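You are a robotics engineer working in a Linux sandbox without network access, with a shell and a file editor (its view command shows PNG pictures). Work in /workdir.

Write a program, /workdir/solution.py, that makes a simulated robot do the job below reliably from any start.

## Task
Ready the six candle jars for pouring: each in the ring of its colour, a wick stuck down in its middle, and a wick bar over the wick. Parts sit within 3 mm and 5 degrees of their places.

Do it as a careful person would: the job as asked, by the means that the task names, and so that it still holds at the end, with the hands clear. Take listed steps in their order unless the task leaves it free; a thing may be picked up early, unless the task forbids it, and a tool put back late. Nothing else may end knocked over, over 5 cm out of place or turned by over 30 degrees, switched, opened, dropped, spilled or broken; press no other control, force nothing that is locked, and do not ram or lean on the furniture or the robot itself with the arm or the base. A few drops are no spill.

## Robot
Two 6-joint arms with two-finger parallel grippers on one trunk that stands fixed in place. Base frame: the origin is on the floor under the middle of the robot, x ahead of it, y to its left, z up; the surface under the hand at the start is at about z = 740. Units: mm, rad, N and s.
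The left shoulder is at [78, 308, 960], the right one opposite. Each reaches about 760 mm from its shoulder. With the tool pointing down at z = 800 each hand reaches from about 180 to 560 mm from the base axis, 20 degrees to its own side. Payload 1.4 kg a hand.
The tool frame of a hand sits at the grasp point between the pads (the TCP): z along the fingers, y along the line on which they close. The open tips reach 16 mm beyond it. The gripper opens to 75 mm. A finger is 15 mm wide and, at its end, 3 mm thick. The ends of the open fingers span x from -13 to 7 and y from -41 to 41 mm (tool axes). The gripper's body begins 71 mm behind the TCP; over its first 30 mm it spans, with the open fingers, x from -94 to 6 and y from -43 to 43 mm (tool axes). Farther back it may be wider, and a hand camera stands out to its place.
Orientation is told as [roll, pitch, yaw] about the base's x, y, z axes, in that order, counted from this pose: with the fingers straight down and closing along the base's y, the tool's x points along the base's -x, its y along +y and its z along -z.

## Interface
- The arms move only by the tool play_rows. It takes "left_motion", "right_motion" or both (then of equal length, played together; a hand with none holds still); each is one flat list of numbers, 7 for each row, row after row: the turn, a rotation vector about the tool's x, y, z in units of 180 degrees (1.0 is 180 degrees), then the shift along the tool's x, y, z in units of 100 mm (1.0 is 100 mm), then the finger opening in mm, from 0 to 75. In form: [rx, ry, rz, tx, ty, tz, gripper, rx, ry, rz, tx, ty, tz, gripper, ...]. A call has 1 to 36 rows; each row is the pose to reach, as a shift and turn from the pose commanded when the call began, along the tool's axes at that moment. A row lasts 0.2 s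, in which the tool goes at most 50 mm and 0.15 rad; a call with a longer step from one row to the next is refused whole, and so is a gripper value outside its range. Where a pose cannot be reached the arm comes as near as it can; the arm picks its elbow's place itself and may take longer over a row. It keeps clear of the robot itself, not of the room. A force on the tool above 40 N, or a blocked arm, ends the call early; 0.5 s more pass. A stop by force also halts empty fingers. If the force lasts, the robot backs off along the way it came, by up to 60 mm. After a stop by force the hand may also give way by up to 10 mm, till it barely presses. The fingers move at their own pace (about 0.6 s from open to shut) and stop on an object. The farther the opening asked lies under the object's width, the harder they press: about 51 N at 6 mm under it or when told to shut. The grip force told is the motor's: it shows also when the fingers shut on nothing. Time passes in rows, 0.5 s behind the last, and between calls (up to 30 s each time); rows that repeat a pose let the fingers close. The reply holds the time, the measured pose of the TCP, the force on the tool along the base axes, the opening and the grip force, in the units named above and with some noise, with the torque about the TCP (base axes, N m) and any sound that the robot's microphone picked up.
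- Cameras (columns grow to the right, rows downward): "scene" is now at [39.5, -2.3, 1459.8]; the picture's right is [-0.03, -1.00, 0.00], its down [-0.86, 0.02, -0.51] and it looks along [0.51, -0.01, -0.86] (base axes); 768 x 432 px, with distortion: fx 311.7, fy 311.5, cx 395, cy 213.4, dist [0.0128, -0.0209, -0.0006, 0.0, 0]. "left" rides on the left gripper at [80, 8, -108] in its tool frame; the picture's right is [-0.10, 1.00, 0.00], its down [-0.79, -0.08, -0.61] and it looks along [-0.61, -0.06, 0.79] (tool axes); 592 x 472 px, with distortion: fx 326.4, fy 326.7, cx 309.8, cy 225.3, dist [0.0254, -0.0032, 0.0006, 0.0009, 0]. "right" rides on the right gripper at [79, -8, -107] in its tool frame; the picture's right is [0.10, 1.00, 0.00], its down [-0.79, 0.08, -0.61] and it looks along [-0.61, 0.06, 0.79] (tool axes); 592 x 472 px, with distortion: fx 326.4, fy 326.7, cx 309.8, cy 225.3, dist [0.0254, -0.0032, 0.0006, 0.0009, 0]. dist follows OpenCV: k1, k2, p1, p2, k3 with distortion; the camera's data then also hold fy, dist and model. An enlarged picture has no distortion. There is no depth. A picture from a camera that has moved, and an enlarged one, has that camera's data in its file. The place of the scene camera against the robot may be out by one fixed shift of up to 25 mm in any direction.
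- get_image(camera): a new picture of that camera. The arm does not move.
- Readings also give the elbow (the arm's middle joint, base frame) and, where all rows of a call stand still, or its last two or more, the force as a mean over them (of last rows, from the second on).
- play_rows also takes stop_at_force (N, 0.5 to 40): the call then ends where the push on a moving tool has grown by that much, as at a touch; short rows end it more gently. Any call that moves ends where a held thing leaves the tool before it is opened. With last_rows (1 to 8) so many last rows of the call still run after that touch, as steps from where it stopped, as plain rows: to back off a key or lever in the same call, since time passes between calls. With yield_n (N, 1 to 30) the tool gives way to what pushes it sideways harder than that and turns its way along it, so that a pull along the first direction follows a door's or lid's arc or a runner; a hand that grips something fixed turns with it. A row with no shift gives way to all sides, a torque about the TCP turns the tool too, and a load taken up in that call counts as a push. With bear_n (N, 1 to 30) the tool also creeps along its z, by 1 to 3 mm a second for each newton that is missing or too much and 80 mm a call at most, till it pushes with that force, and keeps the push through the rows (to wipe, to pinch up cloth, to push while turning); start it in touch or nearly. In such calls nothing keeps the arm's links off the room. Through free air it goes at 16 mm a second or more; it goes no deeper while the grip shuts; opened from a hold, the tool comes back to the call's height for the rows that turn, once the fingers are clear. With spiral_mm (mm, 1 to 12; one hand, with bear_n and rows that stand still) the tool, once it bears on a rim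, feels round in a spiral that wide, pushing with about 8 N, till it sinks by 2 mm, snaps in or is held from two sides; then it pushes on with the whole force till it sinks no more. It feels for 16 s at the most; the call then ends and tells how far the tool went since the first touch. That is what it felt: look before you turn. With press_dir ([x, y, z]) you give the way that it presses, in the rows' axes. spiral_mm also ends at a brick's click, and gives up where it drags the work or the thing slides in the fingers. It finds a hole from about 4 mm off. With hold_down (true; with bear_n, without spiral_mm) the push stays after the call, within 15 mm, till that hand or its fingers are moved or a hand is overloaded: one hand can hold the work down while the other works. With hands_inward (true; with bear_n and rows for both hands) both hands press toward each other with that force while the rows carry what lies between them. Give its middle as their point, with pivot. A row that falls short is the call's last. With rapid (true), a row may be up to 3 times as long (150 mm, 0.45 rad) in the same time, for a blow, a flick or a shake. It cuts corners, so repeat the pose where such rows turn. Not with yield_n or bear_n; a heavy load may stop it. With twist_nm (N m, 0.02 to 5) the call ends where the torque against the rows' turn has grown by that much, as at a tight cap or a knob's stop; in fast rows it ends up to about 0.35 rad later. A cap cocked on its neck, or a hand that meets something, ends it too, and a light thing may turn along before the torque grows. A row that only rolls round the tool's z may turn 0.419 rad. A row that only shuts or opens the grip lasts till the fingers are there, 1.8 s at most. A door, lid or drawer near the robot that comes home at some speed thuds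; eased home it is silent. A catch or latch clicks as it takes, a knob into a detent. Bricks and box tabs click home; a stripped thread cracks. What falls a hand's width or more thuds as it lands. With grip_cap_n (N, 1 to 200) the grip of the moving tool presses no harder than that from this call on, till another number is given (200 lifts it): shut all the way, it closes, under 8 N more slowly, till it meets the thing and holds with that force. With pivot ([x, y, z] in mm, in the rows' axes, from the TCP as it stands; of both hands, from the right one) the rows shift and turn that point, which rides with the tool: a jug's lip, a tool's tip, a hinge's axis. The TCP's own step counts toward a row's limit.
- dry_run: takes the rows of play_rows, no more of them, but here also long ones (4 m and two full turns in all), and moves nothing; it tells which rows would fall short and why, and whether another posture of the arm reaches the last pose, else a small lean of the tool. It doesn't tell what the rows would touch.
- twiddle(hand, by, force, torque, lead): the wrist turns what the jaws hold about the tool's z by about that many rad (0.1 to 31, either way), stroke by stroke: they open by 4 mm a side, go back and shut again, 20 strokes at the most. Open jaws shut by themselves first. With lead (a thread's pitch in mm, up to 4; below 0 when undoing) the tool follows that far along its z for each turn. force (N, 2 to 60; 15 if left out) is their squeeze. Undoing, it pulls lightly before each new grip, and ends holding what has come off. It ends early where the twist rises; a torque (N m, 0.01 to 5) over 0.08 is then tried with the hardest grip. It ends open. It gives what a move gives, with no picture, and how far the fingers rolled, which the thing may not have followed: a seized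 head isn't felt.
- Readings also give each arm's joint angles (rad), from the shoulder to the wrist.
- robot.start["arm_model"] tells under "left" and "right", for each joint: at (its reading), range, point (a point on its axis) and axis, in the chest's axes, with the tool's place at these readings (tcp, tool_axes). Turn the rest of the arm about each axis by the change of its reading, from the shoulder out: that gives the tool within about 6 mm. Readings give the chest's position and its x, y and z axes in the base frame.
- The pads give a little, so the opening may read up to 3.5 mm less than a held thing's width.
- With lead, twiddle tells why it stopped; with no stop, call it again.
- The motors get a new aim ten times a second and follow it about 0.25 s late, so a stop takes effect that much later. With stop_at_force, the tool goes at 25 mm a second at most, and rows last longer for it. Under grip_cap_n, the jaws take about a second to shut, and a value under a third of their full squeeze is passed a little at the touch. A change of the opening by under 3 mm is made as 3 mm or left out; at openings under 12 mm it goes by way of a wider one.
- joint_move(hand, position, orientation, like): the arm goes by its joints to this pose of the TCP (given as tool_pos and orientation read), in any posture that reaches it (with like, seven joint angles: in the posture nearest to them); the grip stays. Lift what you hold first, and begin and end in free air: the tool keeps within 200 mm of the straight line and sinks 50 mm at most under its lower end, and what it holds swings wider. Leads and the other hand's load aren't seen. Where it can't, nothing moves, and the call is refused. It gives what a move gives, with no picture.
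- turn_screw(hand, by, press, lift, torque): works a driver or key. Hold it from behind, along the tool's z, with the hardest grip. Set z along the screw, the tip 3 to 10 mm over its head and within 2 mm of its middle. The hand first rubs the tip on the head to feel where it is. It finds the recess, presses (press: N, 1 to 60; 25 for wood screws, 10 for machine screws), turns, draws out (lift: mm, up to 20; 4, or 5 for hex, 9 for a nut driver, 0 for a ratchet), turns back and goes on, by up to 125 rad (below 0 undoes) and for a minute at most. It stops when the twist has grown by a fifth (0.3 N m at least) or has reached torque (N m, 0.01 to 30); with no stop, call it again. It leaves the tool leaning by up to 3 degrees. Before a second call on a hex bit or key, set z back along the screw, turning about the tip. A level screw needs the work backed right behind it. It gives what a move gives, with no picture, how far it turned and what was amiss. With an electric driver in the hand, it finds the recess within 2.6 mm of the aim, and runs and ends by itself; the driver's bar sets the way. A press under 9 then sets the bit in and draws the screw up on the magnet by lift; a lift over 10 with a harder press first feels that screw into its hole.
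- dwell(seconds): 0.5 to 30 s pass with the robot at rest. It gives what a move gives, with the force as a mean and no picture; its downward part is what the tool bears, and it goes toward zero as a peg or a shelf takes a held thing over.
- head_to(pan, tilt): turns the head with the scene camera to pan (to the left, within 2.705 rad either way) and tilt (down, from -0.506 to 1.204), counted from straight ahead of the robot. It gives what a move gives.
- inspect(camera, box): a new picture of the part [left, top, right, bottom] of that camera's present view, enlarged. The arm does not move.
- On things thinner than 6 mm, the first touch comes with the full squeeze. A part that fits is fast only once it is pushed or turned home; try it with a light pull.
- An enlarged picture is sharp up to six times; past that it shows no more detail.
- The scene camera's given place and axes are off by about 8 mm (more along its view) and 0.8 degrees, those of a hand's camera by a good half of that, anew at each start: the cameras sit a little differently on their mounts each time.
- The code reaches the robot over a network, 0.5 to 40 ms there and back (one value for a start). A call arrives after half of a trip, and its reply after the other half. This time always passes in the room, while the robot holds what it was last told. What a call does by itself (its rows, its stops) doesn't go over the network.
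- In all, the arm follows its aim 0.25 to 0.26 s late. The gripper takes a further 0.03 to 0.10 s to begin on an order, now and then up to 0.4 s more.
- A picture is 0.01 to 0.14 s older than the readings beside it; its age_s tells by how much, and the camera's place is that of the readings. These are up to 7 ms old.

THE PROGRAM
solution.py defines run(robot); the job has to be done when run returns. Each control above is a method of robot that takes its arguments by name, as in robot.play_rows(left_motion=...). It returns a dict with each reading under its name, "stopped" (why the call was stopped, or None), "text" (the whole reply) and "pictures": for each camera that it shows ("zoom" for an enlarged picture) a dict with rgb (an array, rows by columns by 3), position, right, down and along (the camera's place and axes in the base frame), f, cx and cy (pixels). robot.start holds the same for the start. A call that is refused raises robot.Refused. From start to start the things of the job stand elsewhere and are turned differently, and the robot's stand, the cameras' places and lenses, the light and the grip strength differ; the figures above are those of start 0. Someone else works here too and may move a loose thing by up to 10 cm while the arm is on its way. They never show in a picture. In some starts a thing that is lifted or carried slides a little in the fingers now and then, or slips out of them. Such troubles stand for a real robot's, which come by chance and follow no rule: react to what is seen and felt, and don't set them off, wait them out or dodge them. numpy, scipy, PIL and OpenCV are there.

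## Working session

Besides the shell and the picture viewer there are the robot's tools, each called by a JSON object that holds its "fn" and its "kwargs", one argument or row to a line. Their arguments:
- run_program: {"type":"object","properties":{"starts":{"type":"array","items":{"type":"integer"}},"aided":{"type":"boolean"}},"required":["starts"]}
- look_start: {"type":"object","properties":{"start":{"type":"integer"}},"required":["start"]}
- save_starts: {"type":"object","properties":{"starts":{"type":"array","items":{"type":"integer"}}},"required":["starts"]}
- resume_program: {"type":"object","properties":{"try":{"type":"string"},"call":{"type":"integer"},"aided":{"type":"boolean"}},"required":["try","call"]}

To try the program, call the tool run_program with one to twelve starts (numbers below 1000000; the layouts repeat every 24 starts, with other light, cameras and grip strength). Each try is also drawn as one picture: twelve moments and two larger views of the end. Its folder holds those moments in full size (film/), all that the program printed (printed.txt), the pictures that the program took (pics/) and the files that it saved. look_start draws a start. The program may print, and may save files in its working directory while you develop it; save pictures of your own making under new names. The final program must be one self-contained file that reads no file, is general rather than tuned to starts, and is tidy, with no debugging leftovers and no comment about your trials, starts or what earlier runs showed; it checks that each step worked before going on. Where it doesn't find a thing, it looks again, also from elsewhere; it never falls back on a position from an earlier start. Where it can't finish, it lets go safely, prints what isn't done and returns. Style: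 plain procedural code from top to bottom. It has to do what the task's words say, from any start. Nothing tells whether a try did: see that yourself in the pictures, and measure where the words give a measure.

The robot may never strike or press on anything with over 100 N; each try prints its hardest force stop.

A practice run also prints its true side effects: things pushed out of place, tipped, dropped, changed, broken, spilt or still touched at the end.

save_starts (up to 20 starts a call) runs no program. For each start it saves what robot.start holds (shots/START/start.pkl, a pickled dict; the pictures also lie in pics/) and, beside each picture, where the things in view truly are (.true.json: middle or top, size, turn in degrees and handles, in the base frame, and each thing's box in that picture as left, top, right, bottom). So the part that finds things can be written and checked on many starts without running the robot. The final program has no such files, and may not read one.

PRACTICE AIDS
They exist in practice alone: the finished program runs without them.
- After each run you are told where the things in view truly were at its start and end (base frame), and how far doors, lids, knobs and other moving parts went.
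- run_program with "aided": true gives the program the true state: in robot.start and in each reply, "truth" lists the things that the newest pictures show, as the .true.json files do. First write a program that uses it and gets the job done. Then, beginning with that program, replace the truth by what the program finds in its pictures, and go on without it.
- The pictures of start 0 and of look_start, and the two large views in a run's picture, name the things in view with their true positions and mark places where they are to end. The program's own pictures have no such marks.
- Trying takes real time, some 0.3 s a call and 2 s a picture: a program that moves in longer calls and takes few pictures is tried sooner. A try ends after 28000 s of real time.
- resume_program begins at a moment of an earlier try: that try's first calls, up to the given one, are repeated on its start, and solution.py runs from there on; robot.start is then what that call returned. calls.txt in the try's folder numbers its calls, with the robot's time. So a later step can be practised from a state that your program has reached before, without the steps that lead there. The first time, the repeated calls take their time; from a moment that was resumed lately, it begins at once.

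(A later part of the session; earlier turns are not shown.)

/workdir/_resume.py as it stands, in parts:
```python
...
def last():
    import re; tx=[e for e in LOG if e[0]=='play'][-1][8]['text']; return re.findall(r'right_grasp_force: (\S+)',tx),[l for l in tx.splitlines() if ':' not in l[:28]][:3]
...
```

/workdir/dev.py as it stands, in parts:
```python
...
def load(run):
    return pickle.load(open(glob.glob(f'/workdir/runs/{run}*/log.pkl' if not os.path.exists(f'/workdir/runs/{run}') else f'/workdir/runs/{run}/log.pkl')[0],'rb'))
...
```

{"fn": "run_program", "kwargs": {
  "starts": [48,49,50,51,52,53,54,55,56,57,58,59],
  "aided": true
}}

```text
start 48: the program ran to its end; ended at 1737 s after 1255 calls; force stops 0; side effects: none; picture: runs/053_start48/film.png
truly, at the start (base frame, mm): candle jar middle [517.0, 211.0, 770.0], turned -45.0 degrees; tabbed wick middle [377.0, -306.0, 789.0], turned -108.0 degrees; wick bar middle [559.0, -293.0, 747.0], turned 13.0 degrees; candle jar middle [303.0, -108.0, 770.0], turned 122.0 degrees; tabbed wick middle [359.0, -363.0, 789.0], turned -108.0 degrees; wick bar middle [562.0, -372.0, 747.0], turned 5.0 degrees; candle jar middle [685.0, 166.0, 770.0], turned -120.0 degrees; tabbed wick middle [340.0, -420.0, 789.0], turned -108.0 degrees; wick bar middle [663.0, -318.0, 747.0], turned -85.0 degrees; candle jar middle [578.0, 342.0, 770.0], turned -28.0 degrees; tabbed wick middle [434.0, -324.0, 789.0], turned -108.0 degrees; wick bar middle [560.0, -430.0, 747.0], turned 10.0 degrees; candle jar middle [350.0, 404.0, 770.0], turned -88.0 degrees; tabbed wick middle [416.0, -381.0, 789.0], turned -108.0 degrees; wick bar middle [656.0, -503.0, 747.0], turned -13.0 degrees; candle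 jar middle [402.0, 80.0, 770.0], turned 150.0 degrees
truly, at the end (base frame, mm): candle jar middle [261.0, 7.0, 770.0], turned -54.0 degrees; tabbed wick middle [262.0, -152.0, 790.0], turned -72.0 degrees; wick bar middle [340.0, -31.0, 803.0], turned 73.0 degrees; candle jar middle [344.0, -211.0, 770.0], turned 102.0 degrees; tabbed wick middle [360.0, 169.0, 790.0], turned -22.0 degrees; wick bar middle [261.0, 8.0, 803.0], turned 126.0 degrees; candle jar middle [262.0, -152.0, 770.0], turned -136.0 degrees; tabbed wick middle [261.0, 106.0, 790.0], turned -53.0 degrees; wick bar middle [360.0, 170.0, 803.0], turned 114.0 degrees; candle jar middle [340.0, -30.0, 770.0], turned -80.0 degrees; tabbed wick middle [344.0, -213.0, 790.0], turned -83.0 degrees; wick bar middle [344.0, -211.0, 803.0], turned 98.0 degrees; candle jar middle [262.0, 108.0, 770.0], turned -148.0 degrees; tabbed wick middle [263.0, 6.0, 790.0], turned -40.0 degrees; wick bar middle [262.0, 109.0, 803.0], turned 87.0 degrees; candle jar middle [359.0, 169.0, 770.0], turned 152.0 degrees
Setback: the wick is not seen in its jar.
Setback: the wick is not seen at its place.
job time 1475
bonds  3S 5S 4S 0FAIL 2S 1S

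start 49: the program ran to its end; ended at 2462 s after 1938 calls; force stops 0; side effects: none; picture: runs/053_start49/film.png
truly, at the start (base frame, mm): candle jar middle [377.0, 417.0, 770.0], turned 139.0 degrees; tabbed wick middle [415.0, -225.0, 789.0], turned -104.0 degrees; wick bar middle [698.0, -96.0, 747.0], turned 92.0 degrees; candle jar middle [529.0, 289.0, 770.0], turned -10.0 degrees; tabbed wick middle [400.0, -284.0, 789.0], turned -104.0 degrees; wick bar middle [657.0, -237.0, 747.0], turned 137.0 degrees; candle jar middle [614.0, 201.0, 770.0], turned -56.0 degrees; tabbed wick middle [386.0, -342.0, 789.0], turned -104.0 degrees; wick bar middle [589.0, -311.0, 747.0], turned -9.0 degrees; candle jar middle [500.0, 462.0, 770.0], turned 94.0 degrees; tabbed wick middle [473.0, -240.0, 789.0], turned -104.0 degrees; wick bar middle [707.0, -319.0, 747.0], turned -27.0 degrees; candle jar middle [623.0, 329.0, 770.0], turned 147.0 degrees; tabbed wick middle [458.0, -298.0, 789.0], turned -104.0 degrees; wick bar middle [571.0, -372.0, 747.0], turned 30.0 degrees; candle jar middle [312.0, 291.0, 770.0], turned -55.0 degrees
truly, at the end (base frame, mm): candle jar middle [348.0, 165.0, 770.0], turned 93.0 degrees; tabbed wick middle [562.0, 76.0, 803.0], turned -140.0 degrees; wick bar middle [309.0, -94.0, 803.0], turned 103.0 degrees; candle jar middle [351.0, 5.0, 770.0], turned -34.0 degrees; tabbed wick middle [309.0, -214.0, 790.0], turned -86.0 degrees; wick bar middle [566.0, 83.0, 815.0], turned 85.0 degrees; candle jar middle [566.0, 82.0, 782.0], turned -69.0 degrees; tabbed wick middle [350.0, 5.0, 790.0], turned -48.0 degrees; wick bar middle [270.0, -14.0, 803.0], turned 114.0 degrees; candle jar middle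 [311.0, -94.0, 770.0], turned 45.0 degrees; tabbed wick middle [270.0, -16.0, 790.0], turned -57.0 degrees; wick bar middle [350.0, 5.0, 803.0], turned 104.0 degrees; candle jar middle [270.0, -15.0, 770.0], turned 137.0 degrees; tabbed wick middle [348.0, 166.0, 790.0], turned -59.0 degrees; wick bar middle [348.0, 165.0, 803.0], turned 93.0 degrees; candle jar middle [311.0, -213.0, 770.0], turned -104.0 degrees
Setback: the wick is not seen at its place.
Setback: the wick is not seen in its jar.
Setback: stopped in row 4 (left hand): the held thing left the tool; the commanded pose is now the measured one.
Setback: the wick is not seen at its place.
Setback: the wick is not seen at its place.
Not done: the wick of ring 1.
Not done: the bar of ring 1.
job time 2248
bonds  3S 5FAIL 4S 2S 1S

start 50: the program ran to its end; ended at 2031 s after 1509 calls; force stops 0; side effects: none; picture: runs/053_start50/film.png
truly, at the start (base frame, mm): candle jar middle [728.0, 355.0, 770.0], turned 6.0 degrees; tabbed wick middle [324.0, -126.0, 789.0], turned -67.0 degrees; wick bar middle [539.0, -123.0, 747.0], turned 4.0 degrees; candle jar middle [338.0, 301.0, 770.0], turned 117.0 degrees; tabbed wick middle [348.0, -181.0, 789.0], turned -67.0 degrees; wick bar middle [616.0, -125.0, 747.0], turned -101.0 degrees; candle jar middle [328.0, 182.0, 770.0], turned -166.0 degrees; tabbed wick middle [372.0, -236.0, 789.0], turned -67.0 degrees; wick bar middle [553.0, -237.0, 747.0], turned 18.0 degrees; candle jar middle [628.0, 404.0, 770.0], turned -118.0 degrees; tabbed wick middle [379.0, -102.0, 789.0], turned -67.0 degrees; wick bar middle [703.0, -222.0, 747.0], turned -156.0 degrees; candle jar middle [526.0, 295.0, 770.0], turned -35.0 degrees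; tabbed wick middle [403.0, -157.0, 789.0], turned -67.0 degrees; wick bar middle [517.0, -340.0, 747.0], turned -156.0 degrees; candle jar middle [501.0, 490.0, 770.0], turned 169.0 degrees
truly, at the end (base frame, mm): candle jar middle [343.0, 256.0, 770.0], turned -7.0 degrees; wick bar middle [487.0, -122.0, 803.0], turned 82.0 degrees; candle jar middle [486.0, -123.0, 770.0], turned 79.0 degrees; tabbed wick middle [244.0, 216.0, 790.0], turned -32.0 degrees; wick bar middle [246.0, -3.0, 803.0], turned -70.0 degrees; candle jar middle [263.0, 117.0, 770.0], turned 178.0 degrees; tabbed wick middle [344.0, 37.0, 790.0], turned -27.0 degrees; wick bar middle [243.0, 215.0, 803.0], turned -91.0 degrees; candle jar middle [246.0, -3.0, 770.0], turned -142.0 degrees; tabbed wick middle [264.0, 116.0, 790.0], turned -55.0 degrees; wick bar middle [345.0, 38.0, 803.0], turned -84.0 degrees; candle jar middle [243.0, 216.0, 770.0], turned -58.0 degrees; tabbed wick middle [486.0, -122.0, 790.0], turned -53.0 degrees; wick bar middle [262.0, 116.0, 803.0], turned 64.0 degrees; candle jar middle [344.0, 37.0, 770.0], turned 129.0 degrees; tabbed wick middle [245.0, -5.0, 790.0], turned -23.0 degrees
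Setback: the wick is not seen at its place.
job time 1777
bonds  3S 5FAIL 4S 0S 2S 1S

start 51: the program ran to its end; ended at 1677 s after 1256 calls; force stops 0; side effects: none; picture: runs/053_start51/film.png
truly, at the start (base frame, mm): candle jar middle [319.0, 328.0, 770.0], turned -21.0 degrees; tabbed wick middle [345.0, -209.0, 789.0], turned -109.0 degrees; wick bar middle [600.0, -210.0, 747.0], turned -5.0 degrees; candle jar middle [355.0, 40.0, 770.0], turned -156.0 degrees; tabbed wick middle [326.0, -266.0, 789.0], turned -109.0 degrees; wick bar middle [568.0, -252.0, 747.0], turned -1.0 degrees; candle jar middle [493.0, 372.0, 770.0], turned -174.0 degrees; tabbed wick middle [306.0, -323.0, 789.0], turned -109.0 degrees; wick bar middle [521.0, -307.0, 747.0], turned 15.0 degrees; candle jar middle [505.0, 233.0, 770.0], turned -49.0 degrees; tabbed wick middle [402.0, -229.0, 789.0], turned -109.0 degrees; wick bar middle [504.0, -383.0, 747.0], turned -24.0 degrees; candle jar middle [728.0, 324.0, 770.0], turned -63.0 degrees; tabbed wick middle [383.0, -286.0, 789.0], turned -109.0 degrees; wick bar middle [674.0, -332.0, 747.0], turned -17.0 degrees; candle jar middle [635.0, 302.0, 770.0], turned 92.0 degrees
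truly, at the end (base frame, mm): candle jar middle [497.0, -270.0, 770.0], turned -132.0 degrees; tabbed wick middle [342.0, 271.0, 790.0], turned -60.0 degrees; wick bar middle [361.0, -69.0, 803.0], turned 91.0 degrees; candle jar middle [360.0, 32.0, 770.0], turned -160.0 degrees; tabbed wick middle [359.0, -70.0, 790.0], turned -71.0 degrees; wick bar middle [360.0, 32.0, 803.0], turned 115.0 degrees; candle jar middle [261.0, -28.0, 770.0], turned 159.0 degrees; tabbed wick middle [261.0, -29.0, 790.0], turned -50.0 degrees; wick bar middle [261.0, -27.0, 803.0], turned 116.0 degrees; candle jar middle [342.0, 271.0, 770.0], turned -49.0 degrees; tabbed wick middle [502.0, -265.0, 790.0], turned -114.0 degrees; wick bar middle [342.0, 270.0, 803.0], turned -76.0 degrees; candle jar middle [280.0, 90.0, 770.0], turned -109.0 degrees; tabbed wick middle [360.0, 31.0, 790.0], turned -61.0 degrees; wick bar middle [281.0, 89.0, 803.0], turned 71.0 degrees; candle jar middle [360.0, -69.0, 770.0], turned 58.0 degrees
Setback: the wick is not seen in its jar.
Setback: the wick is not seen at its place.
Not done: the wick of ring 2 may not be stuck down.
job time 1419
bonds  3FAIL 5S 4S 0S 2S 1FAIL

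start 52: the program ran to its end; ended at 1796 s after 1304 calls; force stops 0; side effects: none; picture: runs/053_start52/film.png
truly, at the start (base frame, mm): candle jar middle [723.0, 372.0, 770.0], turned 60.0 degrees; tabbed wick middle [362.0, -225.0, 789.0], turned -89.0 degrees; wick bar middle [711.0, -236.0, 747.0], turned -124.0 degrees; candle jar middle [486.0, 209.0, 770.0], turned 137.0 degrees; tabbed wick middle [363.0, -285.0, 789.0], turned -89.0 degrees; wick bar middle [563.0, -295.0, 747.0], turned 13.0 degrees; candle jar middle [499.0, 343.0, 770.0], turned -127.0 degrees; tabbed wick middle [364.0, -345.0, 789.0], turned -89.0 degrees; wick bar middle [525.0, -372.0, 747.0], turned -3.0 degrees; candle jar middle [672.0, 211.0, 770.0], turned -167.0 degrees; tabbed wick middle [422.0, -224.0, 789.0], turned -89.0 degrees; wick bar middle [640.0, -387.0, 747.0], turned 13.0 degrees; candle jar middle [625.0, 381.0, 770.0], turned -15.0 degrees; tabbed wick middle [423.0, -284.0, 789.0], turned -89.0 degrees; wick bar middle [552.0, -474.0, 747.0], turned -26.0 degrees; candle jar middle [399.0, 116.0, 770.0], turned 30.0 degrees
truly, at the end (base frame, mm): candle jar middle [295.0, 131.0, 770.0], turned 19.0 degrees; tabbed wick middle [339.0, 7.0, 790.0], turned -76.0 degrees; wick bar middle [376.0, 211.0, 803.0], turned -68.0 degrees; candle jar middle [375.0, 212.0, 770.0], turned 135.0 degrees; tabbed wick middle [259.0, -130.0, 790.0], turned -55.0 degrees; wick bar middle [258.0, -31.0, 803.0], turned 130.0 degrees; candle jar middle [339.0, 7.0, 770.0], turned -177.0 degrees; tabbed wick middle [375.0, 213.0, 790.0], turned -30.0 degrees; wick bar middle [338.0, 8.0, 803.0], turned -107.0 degrees; candle jar middle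 [261.0, -129.0, 770.0], turned 165.0 degrees; tabbed wick middle [378.0, -80.0, 790.0], turned -72.0 degrees; wick bar middle [295.0, 130.0, 803.0], turned 85.0 degrees; candle jar middle [378.0, -88.0, 770.0], turned -31.0 degrees; tabbed wick middle [295.0, 131.0, 790.0], turned -65.0 degrees; wick bar middle [377.0, -87.0, 803.0], turned 103.0 degrees; candle jar middle [258.0, -31.0, 770.0], turned 32.0 degrees
Setback: the wick is not seen at its place.
job time 1532
bonds  3S 5S 4S 0S 2FAIL 1FAIL

start 53: the program ran to its end; ended at 1706 s after 1272 calls; force stops 0; side effects: none; picture: runs/053_start53/film.png
truly, at the start (base frame, mm): candle jar middle [417.0, 259.0, 770.0], turned 14.0 degrees; tabbed wick middle [311.0, -139.0, 789.0], turned -80.0 degrees; wick bar middle [568.0, -164.0, 747.0], turned 9.0 degrees; candle jar middle [344.0, 58.0, 770.0], turned 66.0 degrees; tabbed wick middle [322.0, -198.0, 789.0], turned -80.0 degrees; wick bar middle [518.0, -234.0, 747.0], turned -1.0 degrees; tabbed wick middle [333.0, -257.0, 789.0], turned -80.0 degrees; wick bar middle [667.0, -207.0, 747.0], turned 77.0 degrees; candle jar middle [627.0, 261.0, 770.0], turned -118.0 degrees; tabbed wick middle [370.0, -128.0, 789.0], turned -80.0 degrees; wick bar middle [701.0, -300.0, 747.0], turned -17.0 degrees; candle jar middle [585.0, 403.0, 770.0], turned -76.0 degrees; tabbed wick middle [381.0, -187.0, 789.0], turned -80.0 degrees; wick bar middle [491.0, -386.0, 747.0], turned -9.0 degrees; candle jar middle [320.0, 288.0, 770.0], turned 149.0 degrees; tabbed wick middle [392.0, -246.0, 789.0], turned -80.0 degrees
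truly, at the end (base frame, mm): wick bar middle [500.0, -277.0, 803.0], turned 67.0 degrees; candle jar middle [500.0, -277.0, 770.0], turned 19.0 degrees; tabbed wick middle [253.0, 101.0, 790.0], turned -64.0 degrees; wick bar middle [375.0, 119.0, 803.0], turned 82.0 degrees; candle jar middle [375.0, 120.0, 770.0], turned -127.0 degrees; tabbed wick middle [255.0, -21.0, 790.0], turned -40.0 degrees; candle jar middle [256.0, -21.0, 770.0], turned -131.0 degrees; tabbed wick middle [375.0, 119.0, 790.0], turned -53.0 degrees; wick bar middle [356.0, 1.0, 803.0], turned 96.0 degrees; candle jar middle [255.0, 100.0, 770.0], turned -137.0 degrees; tabbed wick middle [500.0, -277.0, 790.0], turned -97.0 degrees; wick bar middle [254.0, 100.0, 803.0], turned 75.0 degrees; candle jar middle [356.0, 0.0, 770.0], turned 125.0 degrees; tabbed wick middle [356.0, 1.0, 790.0], turned -47.0 degrees; wick bar middle [255.0, -20.0, 803.0], turned 113.0 degrees; wick plate middle [352.0, -192.0, 742.0], turned -80.0 degrees
Setback: the jar is not where it was.
job time 1454
bonds  3S 5S 4FAIL 0S 2S 1S

start 54: the program ran to its end; ended at 2032 s after 1504 calls; force stops 0; side effects: none; picture: runs/053_start54/film.png
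truly, at the start (base frame, mm): candle jar middle [509.0, 299.0, 770.0], turned 146.0 degrees; tabbed wick middle [364.0, -241.0, 789.0], turned -92.0 degrees; wick bar middle [578.0, -259.0, 747.0], turned 5.0 degrees; candle jar middle [735.0, 323.0, 770.0], turned -135.0 degrees; tabbed wick middle [362.0, -301.0, 789.0], turned -92.0 degrees; wick bar middle [691.0, -278.0, 747.0], turned 14.0 degrees; candle jar middle [630.0, 272.0, 770.0], turned -39.0 degrees; tabbed wick middle [360.0, -361.0, 789.0], turned -92.0 degrees; wick bar middle [667.0, -341.0, 747.0], turned -25.0 degrees; candle jar middle [600.0, 176.0, 770.0], turned -33.0 degrees; tabbed wick middle [424.0, -243.0, 789.0], turned -92.0 degrees; wick bar middle [517.0, -373.0, 747.0], turned 1.0 degrees; candle jar middle [395.0, 103.0, 770.0], turned -11.0 degrees; tabbed wick middle [422.0, -303.0, 789.0], turned -92.0 degrees; wick bar middle [575.0, -429.0, 747.0], turned -11.0 degrees; candle jar middle [698.0, 158.0, 770.0], turned -70.0 degrees
truly, at the end (base frame, mm): candle jar middle [296.0, 91.0, 770.0], turned 104.0 degrees; tabbed wick middle [455.0, 256.0, 790.0], turned -42.0 degrees; wick bar middle [416.0, 94.0, 803.0], turned 114.0 degrees; candle jar middle [374.0, 174.0, 770.0], turned -130.0 degrees; tabbed wick middle [315.0, -105.0, 790.0], turned -50.0 degrees; wick bar middle [455.0, 254.0, 803.0], turned 106.0 degrees; candle jar middle [316.0, -107.0, 770.0], turned -60.0 degrees; tabbed wick middle [373.0, 173.0, 790.0], turned -36.0 degrees; wick bar middle [372.0, 173.0, 803.0], turned 105.0 degrees; candle jar middle [454.0, 255.0, 770.0], turned -29.0 degrees; tabbed wick middle [415.0, 94.0, 790.0], turned -48.0 degrees; wick bar middle [296.0, 92.0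, 803.0], turned 78.0 degrees; candle jar middle [416.0, 93.0, 770.0], turned -14.0 degrees; tabbed wick middle [417.0, -145.0, 790.0], turned -66.0 degrees; wick bar middle [418.0, -144.0, 803.0], turned 97.0 degrees; candle jar middle [418.0, -144.0, 770.0], turned -115.0 degrees
job time 1768
bonds  3FAIL 5S 4S 0S 2S 1S

start 55: the program ran to its end; ended at 2242 s after 1653 calls; force stops 6, the hardest at 40 N; side effects: none; picture: runs/053_start55/film.png
truly, at the start (base frame, mm): candle jar middle [484.0, 341.0, 770.0], turned -21.0 degrees; tabbed wick middle [317.0, -314.0, 789.0], turned -62.0 degrees; wick bar middle [655.0, -245.0, 747.0], turned 67.0 degrees; candle jar middle [343.0, -86.0, 770.0], turned 168.0 degrees; tabbed wick middle [346.0, -367.0, 789.0], turned -62.0 degrees; wick bar middle [623.0, -328.0, 747.0], turned 3.0 degrees; candle jar middle [331.0, 228.0, 770.0], turned 113.0 degrees; tabbed wick middle [374.0, -420.0, 789.0], turned -62.0 degrees; wick bar middle [621.0, -405.0, 747.0], turned -14.0 degrees; candle jar middle [574.0, 190.0, 770.0], turned -110.0 degrees; tabbed wick middle [370.0, -285.0, 789.0], turned -62.0 degrees; wick bar middle [715.0, -415.0, 747.0], turned 22.0 degrees; candle jar middle [444.0, 196.0, 770.0], turned 40.0 degrees; tabbed wick middle [399.0, -338.0, 789.0], turned -62.0 degrees; wick bar middle [548.0, -536.0, 747.0], turned -85.0 degrees; tabbed wick middle [427.0, -391.0, 789.0], turned -62.0 degrees
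truly, at the end (base frame, mm): candle jar middle [299.0, 150.0, 770.0], turned -59.0 degrees; tabbed wick middle [275.0, -46.0, 790.0], turned 7.0 degrees; wick bar middle [359.0, 250.0, 803.0], turned 127.0 degrees; candle jar middle [278.0, -53.0, 770.0], turned -177.0 degrees; tabbed wick middle [377.0, -73.0, 790.0], turned -9.0 degrees; wick bar middle [378.0, -72.0, 803.0], turned 111.0 degrees; candle jar middle [398.0, 172.0, 770.0], turned 90.0 degrees; tabbed wick middle [398.0, 170.0, 790.0], turned 2.0 degrees; wick bar middle [399.0, 172.0, 803.0], turned 101.0 degrees; candle jar middle [338.0, -171.0, 770.0], turned -140.0 degrees; tabbed wick middle [338.0, -171.0, 790.0], turned -39.0 degrees; wick bar middle [337.0, -170.0, 803.0], turned 103.0 degrees; candle jar middle [378.0, -72.0, 770.0], turned 28.0 degrees; tabbed wick middle [359.0, 251.0, 790.0], turned 5.0 degrees; wick bar middle [277.0, -53.0, 803.0], turned -54.0 degrees; candle jar middle [359.0, 251.0, 770.0], turned -40.0 degrees
Setback: the wick is not seen in its jar.
Setback: the bar is not where it was.
Setback: the bar does not go over the wick.
Setback: stopped in row 18 (right hand): the force on the tool passed its limit at 40 N (the readings are from after the stop); the commanded pose is now the measured one.
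Setback: stopped in row 18 (right hand): the force on the tool passed its limit at 40 N (the readings are from after the stop); the commanded pose is now the measured one.
Setback: stopped in row 4 (right hand): the force on the tool passed its limit at 40 N (the readings are from after the stop); the commanded pose is now the measured one.
Setback: stopped in row 16 (right hand): the force on the tool passed its limit at 40 N (the readings are from after the stop); the commanded pose is now the measured one.
Setback: stopped in row 20 (right hand): the force on the tool passed its limit at 40 N (the readings are from after the stop); the commanded pose is now the measured one.
Setback: stopped in row 9 (right hand): the force on the tool passed its limit at 40 N (the readings are from after the stop); the commanded pose is now the measured one.
Setback: the wick is not seen in its jar.
Not done: the wick of ring 3 may not be stuck down.
job time 1986
bonds  3FAIL 5S 4S 0S 2FAIL 1S

start 56: the program ran to its end; ended at 1770 s after 1277 calls; force stops 0; side effects: none; picture: runs/053_start56/film.png
truly, at the start (base frame, mm): candle jar middle [350.0, 164.0, 770.0], turned 35.0 degrees; tabbed wick middle [366.0, -114.0, 789.0], turned -91.0 degrees; wick bar middle [626.0, -79.0, 747.0], turned 3.0 degrees; candle jar middle [731.0, 427.0, 770.0], turned 100.0 degrees; tabbed wick middle [364.0, -174.0, 789.0], turned -91.0 degrees; wick bar middle [539.0, -140.0, 747.0], turned -170.0 degrees; candle jar middle [448.0, 484.0, 770.0], turned -110.0 degrees; tabbed wick middle [363.0, -234.0, 789.0], turned -91.0 degrees; wick bar middle [515.0, -251.0, 747.0], turned -22.0 degrees; candle jar middle [675.0, 289.0, 770.0], turned 66.0 degrees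; tabbed wick middle [426.0, -115.0, 789.0], turned -91.0 degrees; wick bar middle [652.0, -249.0, 747.0], turned -9.0 degrees; candle jar middle [315.0, 335.0, 770.0], turned -158.0 degrees; tabbed wick middle [424.0, -175.0, 789.0], turned -91.0 degrees; wick bar middle [548.0, -318.0, 747.0], turned 157.0 degrees; candle jar middle [615.0, 397.0, 770.0], turned 128.0 degrees
truly, at the end (base frame, mm): candle jar middle [515.0, -213.0, 770.0], turned 11.0 degrees; tabbed wick middle [486.0, 300.0, 791.0], turned -51.0 degrees; wick bar middle [487.0, 308.0, 803.0], turned -81.0 degrees; candle jar middle [344.0, 70.0, 770.0], turned 85.0 degrees; tabbed wick middle [366.0, 288.0, 790.0], turned -39.0 degrees; wick bar middle [516.0, -213.0, 803.0], turned -118.0 degrees; candle jar middle [486.0, 308.0, 770.0], turned -136.0 degrees; tabbed wick middle [277.0, -23.0, 790.0], turned -57.0 degrees; wick bar middle [344.0, 71.0, 803.0], turned 100.0 degrees; candle jar middle [280.0, -29.0, 770.0], turned 30.0 degrees; tabbed wick middle [519.0, -207.0, 790.0], turned -95.0 degrees; wick bar middle [381.0, -9.0, 803.0], turned 104.0 degrees; candle jar middle [365.0, 288.0, 770.0], turned -167.0 degrees; tabbed wick middle [381.0, -1.0, 790.0], turned -32.0 degrees; wick bar middle [364.0, 289.0, 803.0], turned -78.0 degrees; candle jar middle [380.0, -10.0, 770.0], turned 113.0 degrees
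job time 1495
bonds  3S 5FAIL 4FAIL 0FAIL 2FAIL 1FAIL

start 57: the program ran to its end; ended at 1860 s after 1376 calls; force stops 0; side effects: none; picture: runs/053_start57/film.png
truly, at the start (base frame, mm): candle jar middle [380.0, 272.0, 770.0], turned 101.0 degrees; tabbed wick middle [439.0, -115.0, 789.0], turned -121.0 degrees; wick bar middle [628.0, -88.0, 747.0], turned 42.0 degrees; candle jar middle [312.0, 118.0, 770.0], turned 102.0 degrees; tabbed wick middle [408.0, -166.0, 789.0], turned -121.0 degrees; wick bar middle [620.0, -157.0, 747.0], turned -1.0 degrees; candle jar middle [503.0, 349.0, 770.0], turned 170.0 degrees; tabbed wick middle [377.0, -217.0, 789.0], turned -121.0 degrees; wick bar middle [622.0, -194.0, 747.0], turned -3.0 degrees; candle jar middle [598.0, 297.0, 770.0], turned 98.0 degrees; tabbed wick middle [491.0, -146.0, 789.0], turned -121.0 degrees; wick bar middle [630.0, -237.0, 747.0], turned 7.0 degrees; candle jar middle [375.0, 499.0, 770.0], turned -124.0 degrees; tabbed wick middle [459.0, -197.0, 789.0], turned -121.0 degrees; wick bar middle [597.0, -298.0, 747.0], turned 1.0 degrees; candle jar middle [663.0, 488.0, 770.0], turned 28.0 degrees
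truly, at the end (base frame, mm): candle jar middle [353.0, -348.0, 770.0], turned 20.0 degrees; tabbed wick middle [381.0, 102.0, 790.0], turned -103.0 degrees; wick bar middle [357.0, 213.0, 803.0], turned 88.0 degrees; candle jar middle [513.0, -309.0, 770.0], turned 29.0 degrees; tabbed wick middle [353.0, -349.0, 790.0], turned -135.0 degrees; wick bar middle [313.0, -88.0, 803.0], turned 95.0 degrees; candle jar middle [384.0, 109.0, 770.0], turned 132.0 degrees; tabbed wick middle [357.0, 212.0, 790.0], turned -78.0 degrees; wick bar middle [334.0, 31.0, 803.0], turned 97.0 degrees; candle jar middle [313.0, -89.0, 770.0], turned 70.0 degrees; tabbed wick middle [514.0, -308.0, 790.0], turned -139.0 degrees; wick bar middle [513.0, -308.0, 803.0], turned 60.0 degrees; candle jar middle [358.0, 212.0, 770.0], turned -174.0 degrees; tabbed wick middle [334.0, 31.0, 790.0], turned -87.0 degrees; wick bar middle [353.0, -347.0, 803.0], turned 46.0 degrees; candle jar middle [334.0, 30.0, 770.0], turned 4.0 degrees
Setback: the jar is not where it was.
job time 1587
bonds  3S 5FAIL 4S 0S 2S 1S

start 58: the program ran to its end; ended at 1636 s after 1228 calls; force stops 0; side effects: none; picture: runs/053_start58/film.png
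truly, at the start (base frame, mm): candle jar middle [528.0, 159.0, 770.0], turned 23.0 degrees; tabbed wick middle [325.0, -295.0, 789.0], turned -73.0 degrees; wick bar middle [639.0, -246.0, 747.0], turned -16.0 degrees; candle jar middle [365.0, 152.0, 770.0], turned -115.0 degrees; tabbed wick middle [343.0, -352.0, 789.0], turned -73.0 degrees; wick bar middle [554.0, -318.0, 747.0], turned 24.0 degrees; candle jar middle [457.0, 342.0, 770.0], turned 58.0 degrees; tabbed wick middle [361.0, -410.0, 789.0], turned -73.0 degrees; wick bar middle [755.0, -323.0, 747.0], turned 3.0 degrees; tabbed wick middle [383.0, -277.0, 789.0], turned -73.0 degrees; wick bar middle [556.0, -377.0, 747.0], turned 168.0 degrees; candle jar middle [265.0, 284.0, 770.0], turned -94.0 degrees; tabbed wick middle [400.0, -335.0, 789.0], turned -73.0 degrees; wick bar middle [459.0, -496.0, 747.0], turned 30.0 degrees; candle jar middle [351.0, 27.0, 770.0], turned -114.0 degrees; tabbed wick middle [418.0, -392.0, 789.0], turned -73.0 degrees
truly, at the end (base frame, mm): candle jar middle [261.0, 136.0, 770.0], turned 5.0 degrees; tabbed wick middle [336.0, -162.0, 790.0], turned -45.0 degrees; wick bar middle [261.0, 135.0, 803.0], turned 87.0 degrees; candle jar middle [339.0, 218.0, 770.0], turned -117.0 degrees; tabbed wick middle [262.0, 135.0, 790.0], turned -26.0 degrees; wick bar middle [336.0, -162.0, 803.0], turned 99.0 degrees; candle jar middle [459.0, 238.0, 770.0], turned 43.0 degrees; tabbed wick middle [277.0, -63.0, 790.0], turned -5.0 degrees; wick bar middle [277.0, -64.0, 803.0], turned 117.0 degrees; candle jar middle [277.0, -65.0, 770.0], turned -66.0 degrees; wick bar middle [459.0, 238.0, 803.0], turned -71.0 degrees; candle jar middle [380.0, 318.0,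 770.0], turned -101.0 degrees; tabbed wick middle [385.0, 312.0, 790.0], turned -13.0 degrees; wick bar middle [340.0, 217.0, 803.0], turned 114.0 degrees; candle jar middle [337.0, -162.0, 770.0], turned -136.0 degrees; tabbed wick middle [344.0, 211.0, 790.0], turned -14.0 degrees
job time 1374
bonds  3S 5S 4FAIL 0S 2S 1FAIL

start 59: the program ran to its end; ended at 1735 s after 1352 calls; force stops 0; side effects: none; picture: runs/053_start59/film.png
truly, at the start (base frame, mm): candle jar middle [539.0, 214.0, 770.0], turned 8.0 degrees; tabbed wick middle [307.0, -359.0, 789.0], turned -62.0 degrees; wick bar middle [605.0, -281.0, 747.0], turned 17.0 degrees; candle jar middle [269.0, -62.0, 770.0], turned 53.0 degrees; tabbed wick middle [335.0, -412.0, 789.0], turned -62.0 degrees; wick bar middle [573.0, -361.0, 747.0], turned 36.0 degrees; candle jar middle [423.0, 101.0, 770.0], turned 62.0 degrees; tabbed wick middle [363.0, -466.0, 789.0], turned -62.0 degrees; wick bar middle [674.0, -386.0, 747.0], turned -129.0 degrees; candle jar middle [560.0, 113.0, 770.0], turned -16.0 degrees; tabbed wick middle [360.0, -331.0, 789.0], turned -62.0 degrees; wick bar middle [584.0, -446.0, 747.0], turned 11.0 degrees; candle jar middle [477.0, 406.0, 770.0], turned 146.0 degrees; tabbed wick middle [388.0, -385.0, 789.0], turned -62.0 degrees; wick bar middle [634.0, -489.0, 747.0], turned 4.0 degrees; candle jar middle [290.0, 178.0, 770.0], turned 40.0 degrees
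truly, at the end (base frame, mm): candle jar middle [260.0, 114.0, 770.0], turned -22.0 degrees; tabbed wick middle [259.0, 115.0, 790.0], turned -7.0 degrees; wick bar middle [361.0, 174.0, 803.0], turned 114.0 degrees; candle jar middle [262.0, 13.0, 770.0], turned 46.0 degrees; tabbed wick middle [361.0, 174.0, 790.0], turned 21.0 degrees; wick bar middle [261.0, 13.0, 803.0], turned 134.0 degrees; candle jar middle [342.0, -26.0, 770.0], turned 28.0 degrees; tabbed wick middle [340.0, -186.0, 790.0], turned 4.0 degrees; wick bar middle [341.0, -184.0, 803.0], turned -80.0 degrees; candle jar middle [341.0, -185.0, 770.0], turned -17.0 degrees; tabbed wick middle [257.0, -87.0, 790.0], turned -9.0 degrees; wick bar middle [257.0, -88.0, 803.0], turned 117.0 degrees; candle jar middle [258.0, -88.0, 770.0], turned 104.0 degrees; tabbed wick middle [261.0, 13.0, 790.0], turned 9.0 degrees; wick bar middle [341.0, -27.0, 803.0], turned 75.0 degrees; candle jar middle [360.0, 174.0, 770.0], turned 26.0 degrees
job time 1470
bonds  3S 5S 4S 0FAIL 2S 1S
```

```bash
cd /workdir && cat > t91.py <<'E'
from dev import *
np.set_printoptions(precision=1,suppress=True,linewidth=250,sign=' ',floatmode='fixed')
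def table(run):
    rows=[]
    for f in sorted(glob.glob('runs/%s_start*/log.pkl'%run)):
        L=pickle.load(open(f,'rb')); last={}; t=0; n=Counter()
        for e in L:
            if e[0]=='play': t=e[2]
            if e[0]!='note': continue
            v=e[3]
            if e[1]=='at wick': aw=v
            if e[1]=='PRESSED': last[v[0]]=dict(v[1],miss=aw[0],t=t); n[v[0]]+=1
            if e[1]=='RESULT' and v[1] is not None: rows.append(dict(last[v[0]],start=int(f.split('start')[1].split('/')[0]),ring=v[0],ok=v[1],was=v[6],n=n[v[0]],a=v[3],b=v[4],c=v[5]))
    return rows
if __name__=='__main__':
    R=table(sys.argv[1]); pickle.dump(R,open('rows%s.pkl'%sys.argv[1],'wb'))
    for r in sorted(R,key=lambda r:r['ok']):
        print('S' if r['ok'] else 'F',r['start'],r['ring'],r['hand'][0],'' if r['was'] else '!','t%d'%(r['tilt']+.5),'%.0f/%.0f'%(r['felt'],r['f1']),'m',r['miss'],'r%.2f'%r['roll'],'d',r['drift'][:2],'b',r['back'][:2],'rel',r['rel'],'dq3',r['dq3'].round().astype(int),'h%.1f'%r['h'])
E
python3 t91.py 053 | sed 's/\[ */[/g; s/  */ /g'
```

```text
F 48 0 r t33 14/8 m [-0.1 -0.1 -1.1] r0.01 d [0.2 0.0] b [-0.1 -0.3] rel [-2.3 0.5 -2.8] dq3 [0 0 9 0 2 -3] h-1.4
F 49 5 r t5 14/8 m [0.1 -0.1 0.1] r-0.07 d [0.2 -0.3] b [0.1 0.0] rel [-0.3 -0.6 1.5] dq3 [-2 -2 -2 2 -4 0] h0.6
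F 50 5 l t25 14/8 m [-0.1 -0.3 1.0] r-0.14 d [0.4 0.1] b [-0.3 0.2] rel [-3.2 -0.4 -2.8] dq3 [3 -1 11 1 -2 0] h0.8
F 51 3 l t25 14/9 m [-0.4 0.1 0.2] r-0.18 d [0.2 -0.3] b [-0.2 -0.4] rel [0.1 -0.8 1.2] dq3 [2 -2 -1 2 -4 2] h0.6
F 51 1 l ! t40 12/7 m [0.7 -0.1 2.5] r-0.14 d [-0.4 -0.1] b [-0.0 -0.3] rel [0.5 -0.5 1.2] dq3 [-1 -1 -1 0 -2 4] h3.7
F 52 2 r t33 12/8 m [-0.5 0.2 1.3] r-0.04 d [0.7 -0.1] b [0.5 0.0] rel [-2.7 0.1 -2.8] dq3 [1 -2 11 -1 0 -1] h2.3
F 52 1 r t40 11/8 m [1.5 0.4 2.5] r0.05 d [0.7 0.3] b [1.1 0.3] rel [-3.5 0.1 -3.0] dq3 [2 0 4 10 1 2] h2.1
F 53 4 l t25 15/8 m [1.9 0.3 2.1] r-0.06 d [-0.0 -0.2] b [-0.1 0.0] rel [-0.7 -0.3 1.0] dq3 [-1 -1 -2 6 -1 0] h1.7
F 54 3 l t25 15/9 m [2.1 -0.3 3.0] r-0.11 d [0.1 -0.0] b [-0.2 -0.0] rel [-0.9 0.0 -1.8] dq3 [0 -2 10 -7 1 2] h3.7
F 55 3 l t25 14/8 m [0.9 -0.2 2.5] r0.07 d [0.2 -0.1] b [0.1 -0.3] rel [-1.9 -0.1 -2.1] dq3 [1 -3 14 -7 0 1] h3.5
F 55 2 r ! t25 12/8 m [1.3 -0.3 1.4] r-0.04 d [-0.2 0.2] b [-0.1 0.4] rel [-2.2 1.1 0.5] dq3 [-2 -3 1 10 2 -1] h2.5
F 56 5 r t25 15/6 m [-0.1 0.3 1.1] r0.06 d [0.7 0.0] b [-0.1 0.1] rel [-5.9 -0.3 -2.2] dq3 [-1 -1 5 18 0 0] h0.6
F 56 4 l t25 15/9 m [0.2 -0.0 -0.1] r-0.12 d [0.1 0.0] b [0.2 -0.1] rel [-0.5 -0.4 -0.8] dq3 [1 -1 6 -5 -1 2] h0.2
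F 56 0 l t25 16/5 m [0.8 0.3 0.2] r0.13 d [0.3 -0.2] b [0.6 -0.4] rel [-0.8 -0.1 -2.2] dq3 [2 2 3 -2 0 0] h0.2
F 56 2 r t33 11/7 m [1.3 0.3 3.2] r-0.06 d [-0.2 -0.1] b [-0.2 -0.2] rel [-3.4 -0.4 -1.2] dq3 [0 4 -9 23 -1 0] h2.2
F 56 1 l t33 14/8 m [1.7 0.1 2.3] r-0.08 d [0.7 -0.2] b [1.2 -0.2] rel [-0.4 -0.5 0.1] dq3 [1 0 -1 4 -2 2] h2.5
F 57 5 r t25 14/7 m [1.6 0.2 1.2] r-0.01 d [0.2 -0.3] b [0.1 -0.2] rel [0.6 -0.7 1.2] dq3 [-1 -1 -2 1 -4 0] h0.6
F 58 4 r t25 13/8 m [2.3 0.1 1.6] r0.09 d [-0.2 -0.1] b [-0.0 -0.2] rel [-1.8 -0.2 -2.4] dq3 [1 2 5 -1 -1 0] h0.9
F 58 1 r t33 13/9 m [-0.3 0.4 -0.4] r0.01 d [0.2 -0.1] b [-0.3 -0.2] rel [-2.1 -0.4 -1.2] dq3 [0 -2 7 1 -2 0] h-1.1
F 59 0 r t33 10/6 m [0.4 0.1 1.0] r-0.01 d [0.2 -0.4] b [0.7 -0.3] rel [-0.3 -0.6 2.2] dq3 [-2 -5 0 3 -3 2] h2.1
S 48 3 l t25 15/8 m [0.5 -0.1 0.5] r0.08 d [0.1 0.1] b [0.4 0.2] rel [-2.0 0.1 -0.6] dq3 [0 -2 4 4 0 0] h0.5
S 48 5 r t5 16/10 m [1.0 -0.1 1.1] r-0.08 d [0.1 0.1] b [-0.0 0.1] rel [0.8 0.2 0.6] dq3 [-2 -1 -1 -1 1 0] h0.9
S 48 4 r t5 14/7 m [0.8 0.2 0.0] r0.02 d [-0.1 -0.0] b [-0.1 0.0] rel [-0.2 0.4 -0.7] dq3 [0 -4 10 -8 2 0] h0.2
S 48 2 r t25 16/9 m [1.1 0.4 2.1] r0.05 d [0.6 0.3] b [0.5 0.1] rel [-4.0 0.1 -5.5] dq3 [-1 4 12 0 0 0] h1.8
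S 48 1 r t25 14/10 m [1.8 -0.2 1.8] r0.02 d [0.3 0.3] b [-0.3 0.3] rel [-1.9 0.9 -4.3] dq3 [-1 9 -2 6 2 0] h1.8
S 49 3 l t5 14/7 m [0.0 0.2 0.8] r-0.13 d [0.2 0.3] b [-0.0 0.1] rel [-0.8 0.5 -0.3] dq3 [-2 1 -1 3 4 0] h1.1
S 49 4 l t25 14/10 m [0.2 0.1 -0.6] r0.06 d [0.6 -0.1] b [0.1 0.4] rel [-3.6 2.1 -6.1] dq3 [-1 6 12 -2 3 -5] h-1.3
S 49 2 r t25 14/8 m [-0.4 -0.4 1.3] r-0.04 d [0.7 -0.2] b [0.5 -0.1] rel [2.5 -0.5 4.2] dq3 [-2 1 -17 9 -3 0] h2.1
S 49 1 l t33 12/9 m [-0.7 0.3 -5.1] r0.06 d [0.3 -0.0] b [0.3 -0.2] rel [-1.6 0.6 -2.4] dq3 [1 -3 15 -9 2 -2] h-4.3
S 50 3 l t5 14/8 m [-0.4 0.0 0.8] r-0.04 d [0.6 -0.2] b [0.7 -0.3] rel [-1.5 -0.0 0.3] dq3 [1 -1 2 4 0 0] h0.6
S 50 4 l t25 15/8 m [-0.0 0.0 -0.1] r0.13 d [0.1 -0.2] b [-0.2 0.2] rel [0.3 0.2 0.0] dq3 [-2 0 0 -2 1 0] h-0.2
S 50 0 l t25 14/7 m [1.2 -0.1 2.6] r0.02 d [0.6 0.2] b [0.1 -0.1] rel [-1.1 -0.0 -0.1] dq3 [0 0 -1 6 0 0] h3.1
S 50 2 r t33 12/10 m [1.1 0.3 0.3] r-0.08 d [-0.3 -0.1] b [0.4 0.2] rel [-2.4 -0.1 -6.8] dq3 [0 9 6 -1 0 -2] h0.0
S 50 1 l t33 13/7 m [0.9 0.2 -0.9] r0.18 d [0.6 0.2] b [0.2 -0.1] rel [-0.8 -0.2 0.3] dq3 [1 -1 0 4 0 2] h-1.1
S 51 5 r t5 14/9 m [0.3 0.4 1.2] r-0.08 d [0.1 -0.4] b [0.1 -0.2] rel [-0.7 -0.1 0.2] dq3 [1 9 -16 16 1 -2] h1.4
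S 51 4 r t25 15/8 m [1.5 0.1 3.2] r-0.07 d [0.2 0.1] b [-0.2 0.0] rel [-0.1 -0.0 -0.8] dq3 [0 -1 5 -5 0 0] h2.7
S 51 0 l t33 14/8 m [0.1 0.0 1.0] r0.01 d [0.7 0.1] b [0.1 0.1] rel [1.4 -0.4 2.4] dq3 [-2 -3 -1 -3 -2 0] h1.7
S 51 2 r t25 14/7 m [-0.1 0.1 -1.0] r-0.17 d [-0.1 -0.0] b [-0.6 -0.2] rel [-1.5 -0.0 0.8] dq3 [1 -1 -3 10 0 0] h-0.5
S 52 3 l t25 13/9 m [0.0 -0.1 -1.9] r0.05 d [0.5 -0.1] b [0.4 -0.0] rel [0.5 -0.1 2.1] dq3 [1 -4 1 -1 0 0] h-2.5
S 52 5 r t25 15/8 m [1.4 -0.2 1.4] r-0.09 d [0.0 -0.1] b [-0.2 0.4] rel [0.9 0.0 1.2] dq3 [-2 -1 -2 -1 0 0] h0.8
S 52 4 r t25 15/9 m [-0.1 0.1 0.2] r-0.13 d [0.4 0.4] b [0.3 0.2] rel [0.5 -0.1 1.1] dq3 [0 -1 -1 0 -1 0] h-0.3
S 52 0 l t40 12/9 m [3.3 -0.4 2.3] r-0.19 d [0.5 -0.2] b [0.7 -0.1] rel [1.0 -0.3 -0.6] dq3 [0 -1 8 -13 -2 0] h2.8
S 53 3 l t5 16/9 m [0.9 -0.1 1.9] r-0.01 d [0.2 0.1] b [-0.0 -0.2] rel [-2.7 -0.2 -1.2] dq3 [0 -2 10 1 -1 0] h1.6
S 53 5 l t25 15/10 m [0.6 -0.4 0.2] r-0.18 d [-0.1 -0.3] b [-0.4 0.0] rel [-3.3 0.1 -5.1] dq3 [1 8 1 8 0 2] h0.6
S 53 0 l t25 15/8 m [0.5 0.2 2.5] r-0.10 d [0.8 -0.0] b [0.6 -0.1] rel [-0.4 0.0 -1.7] dq3 [-2 -2 11 -10 0 0] h2.9
S 53 2 r t33 13/8 m [1.3 -0.0 3.2] r0.01 d [0.3 -0.2] b [0.4 -0.4] rel [-0.7 -0.7 1.8] dq3 [-1 -5 2 3 -2 0] h5.3
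S 53 1 l t33 12/7 m [-0.8 0.3 0.1] r0.09 d [0.8 0.2] b [0.4 0.0] rel [-1.5 0.0 0.3] dq3 [0 0 -3 10 0 0] h0.9
S 54 5 r t25 15/8 m [1.4 -0.2 0.8] r0.02 d [-0.2 -0.3] b [-0.5 -0.4] rel [-0.1 0.1 -1.0] dq3 [0 1 2 -2 1 2] h-0.1
S 54 4 r t25 13/7 m [-0.4 -0.0 0.3] r-0.03 d [0.2 -0.0] b [-0.3 0.2] rel [-3.1 -0.4 -2.3] dq3 [0 -2 10 0 -2 0] h-0.2
S 54 0 l t46 11/9 m [1.6 -0.0 1.9] r0.00 d [0.1 -0.2] b [0.3 -0.1] rel [-1.7 0.3 -3.3] dq3 [0 5 -1 7 3 2] h2.3
S 54 2 r t33 14/9 m [0.2 -0.5 0.7] r-0.02 d [0.4 -0.2] b [0.1 0.0] rel [-1.0 0.5 0.5] dq3 [0 -4 5 1 1 0] h1.7
S 54 1 r t40 11/8 m [-0.1 -0.4 -0.1] r-0.16 d [0.2 0.0] b [-0.2 -0.1] rel [-0.1 -0.3 1.8] dq3 [1 -4 0 2 -2 0] h-0.8
S 55 5 r t5 15/9 m [-0.7 -0.2 -0.2] r-0.07 d [0.9 -0.0] b [0.7 -0.2] rel [0.4 0.1 1.5] dq3 [-2 -3 -1 1 0 0] h-0.2
S 55 4 r t5 14/8 m [1.8 0.5 0.1] r0.13 d [0.5 -0.0] b [0.1 0.2] rel [-1.0 -0.1 -2.2] dq3 [-1 1 8 -6 0 0] h-0.7
S 55 0 l t40 11/9 m [0.6 -0.3 1.7] r0.08 d [0.6 0.2] b [0.5 0.4] rel [-0.0 -0.1 1.0] dq3 [3 -3 1 0 0 2] h1.2
S 55 1 r t25 11/7 m [0.8 0.0 0.6] r0.11 d [0.8 -0.1] b [0.7 -0.0] rel [1.8 -0.0 3.8] dq3 [-2 2 -19 14 0 0] h0.5
S 56 3 l t5 15/9 m [1.0 0.1 -1.2] r-0.13 d [-0.1 0.1] b [-0.2 -0.0] rel [0.6 0.0 0.2] dq3 [2 2 -4 1 0 0] h-1.3
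S 57 3 l t5 16/10 m [0.5 0.1 0.1] r0.08 d [0.5 -0.1] b [0.5 -0.1] rel [-1.3 -0.2 -0.3] dq3 [0 2 -2 7 -1 0] h-0.2
S 57 4 r t33 13/10 m [2.2 -0.1 1.7] r0.03 d [0.2 0.0] b [0.2 0.0] rel [0.6 -0.7 2.2] dq3 [0 -4 -1 0 -4 2] h2.8
S 57 0 l t25 15/8 m [1.3 0.1 2.0] r-0.03 d [0.7 0.1] b [0.3 0.1] rel [-0.4 -0.1 -0.4] dq3 [1 0 2 -1 0 0] h2.1
S 57 2 r t33 12/10 m [1.2 -0.1 2.3] r0.01 d [0.6 -0.1] b [0.6 -0.2] rel [-0.1 -0.8 0.8] dq3 [0 2 -8 8 -4 2] h1.6
S 57 1 l t33 15/9 m [0.0 0.0 0.7] r0.07 d [0.5 0.1] b [0.6 -0.2] rel [-0.1 -0.1 -0.6] dq3 [0 3 -4 4 0 1] h0.4
S 58 3 r t25 15/8 m [1.9 -0.2 2.3] r-0.08 d [0.9 0.0] b [0.5 -0.3] rel [0.7 0.1 1.5] dq3 [-2 -2 -1 0 0 0] h3.2
S 58 5 r t5 16/9 m [1.5 -0.1 2.8] r0.07 d [0.1 -0.1] b [0.1 -0.1] rel [0.2 -0.0 0.7] dq3 [0 -3 2 -2 0 0] h2.9
S 58 0 l t33 14/9 m [1.9 -0.1 2.9] r-0.11 d [0.3 -0.4] b [0.4 -0.2] rel [-1.3 -0.2 0.7] dq3 [-1 -5 5 2 0 2] h2.8
S 58 2 r t25 16/10 m [0.6 0.2 1.3] r-0.14 d [0.1 -0.0] b [0.1 -0.1] rel [-2.3 -0.4 -1.1] dq3 [2 2 -3 11 -2 0] h0.6
S 59 3 r t25 11/8 m [1.8 0.3 1.5] r-0.09 d [-0.0 -0.4] b [0.0 0.3] rel [-5.5 -0.3 -3.0] dq3 [-1 -1 9 10 0 4] h1.1
S 59 5 r t5 13/9 m [-0.3 -0.2 -0.9] r-0.14 d [0.9 -0.0] b [0.0 -0.4] rel [0.0 0.1 2.5] dq3 [-3 -7 0 2 1 0] h-1.7
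S 59 4 r t5 13/8 m [1.0 0.3 0.8] r-0.16 d [0.4 0.0] b [0.2 0.1] rel [0.1 -0.7 2.2] dq3 [-2 -6 1 2 0 0] h0.2
S 59 2 r t25 12/9 m [1.8 0.1 2.8] r0.06 d [0.5 0.0] b [-0.1 -0.1] rel [0.3 -0.2 3.3] dq3 [0 -6 -2 4 -2 -2] h3.4
S 59 1 r t25 12/8 m [1.9 -0.0 1.0] r0.08 d [0.8 -0.1] b [0.1 -0.0] rel [1.2 -0.4 0.4] dq3 [-3 1 -2 -3 -2 0] h-0.2
```

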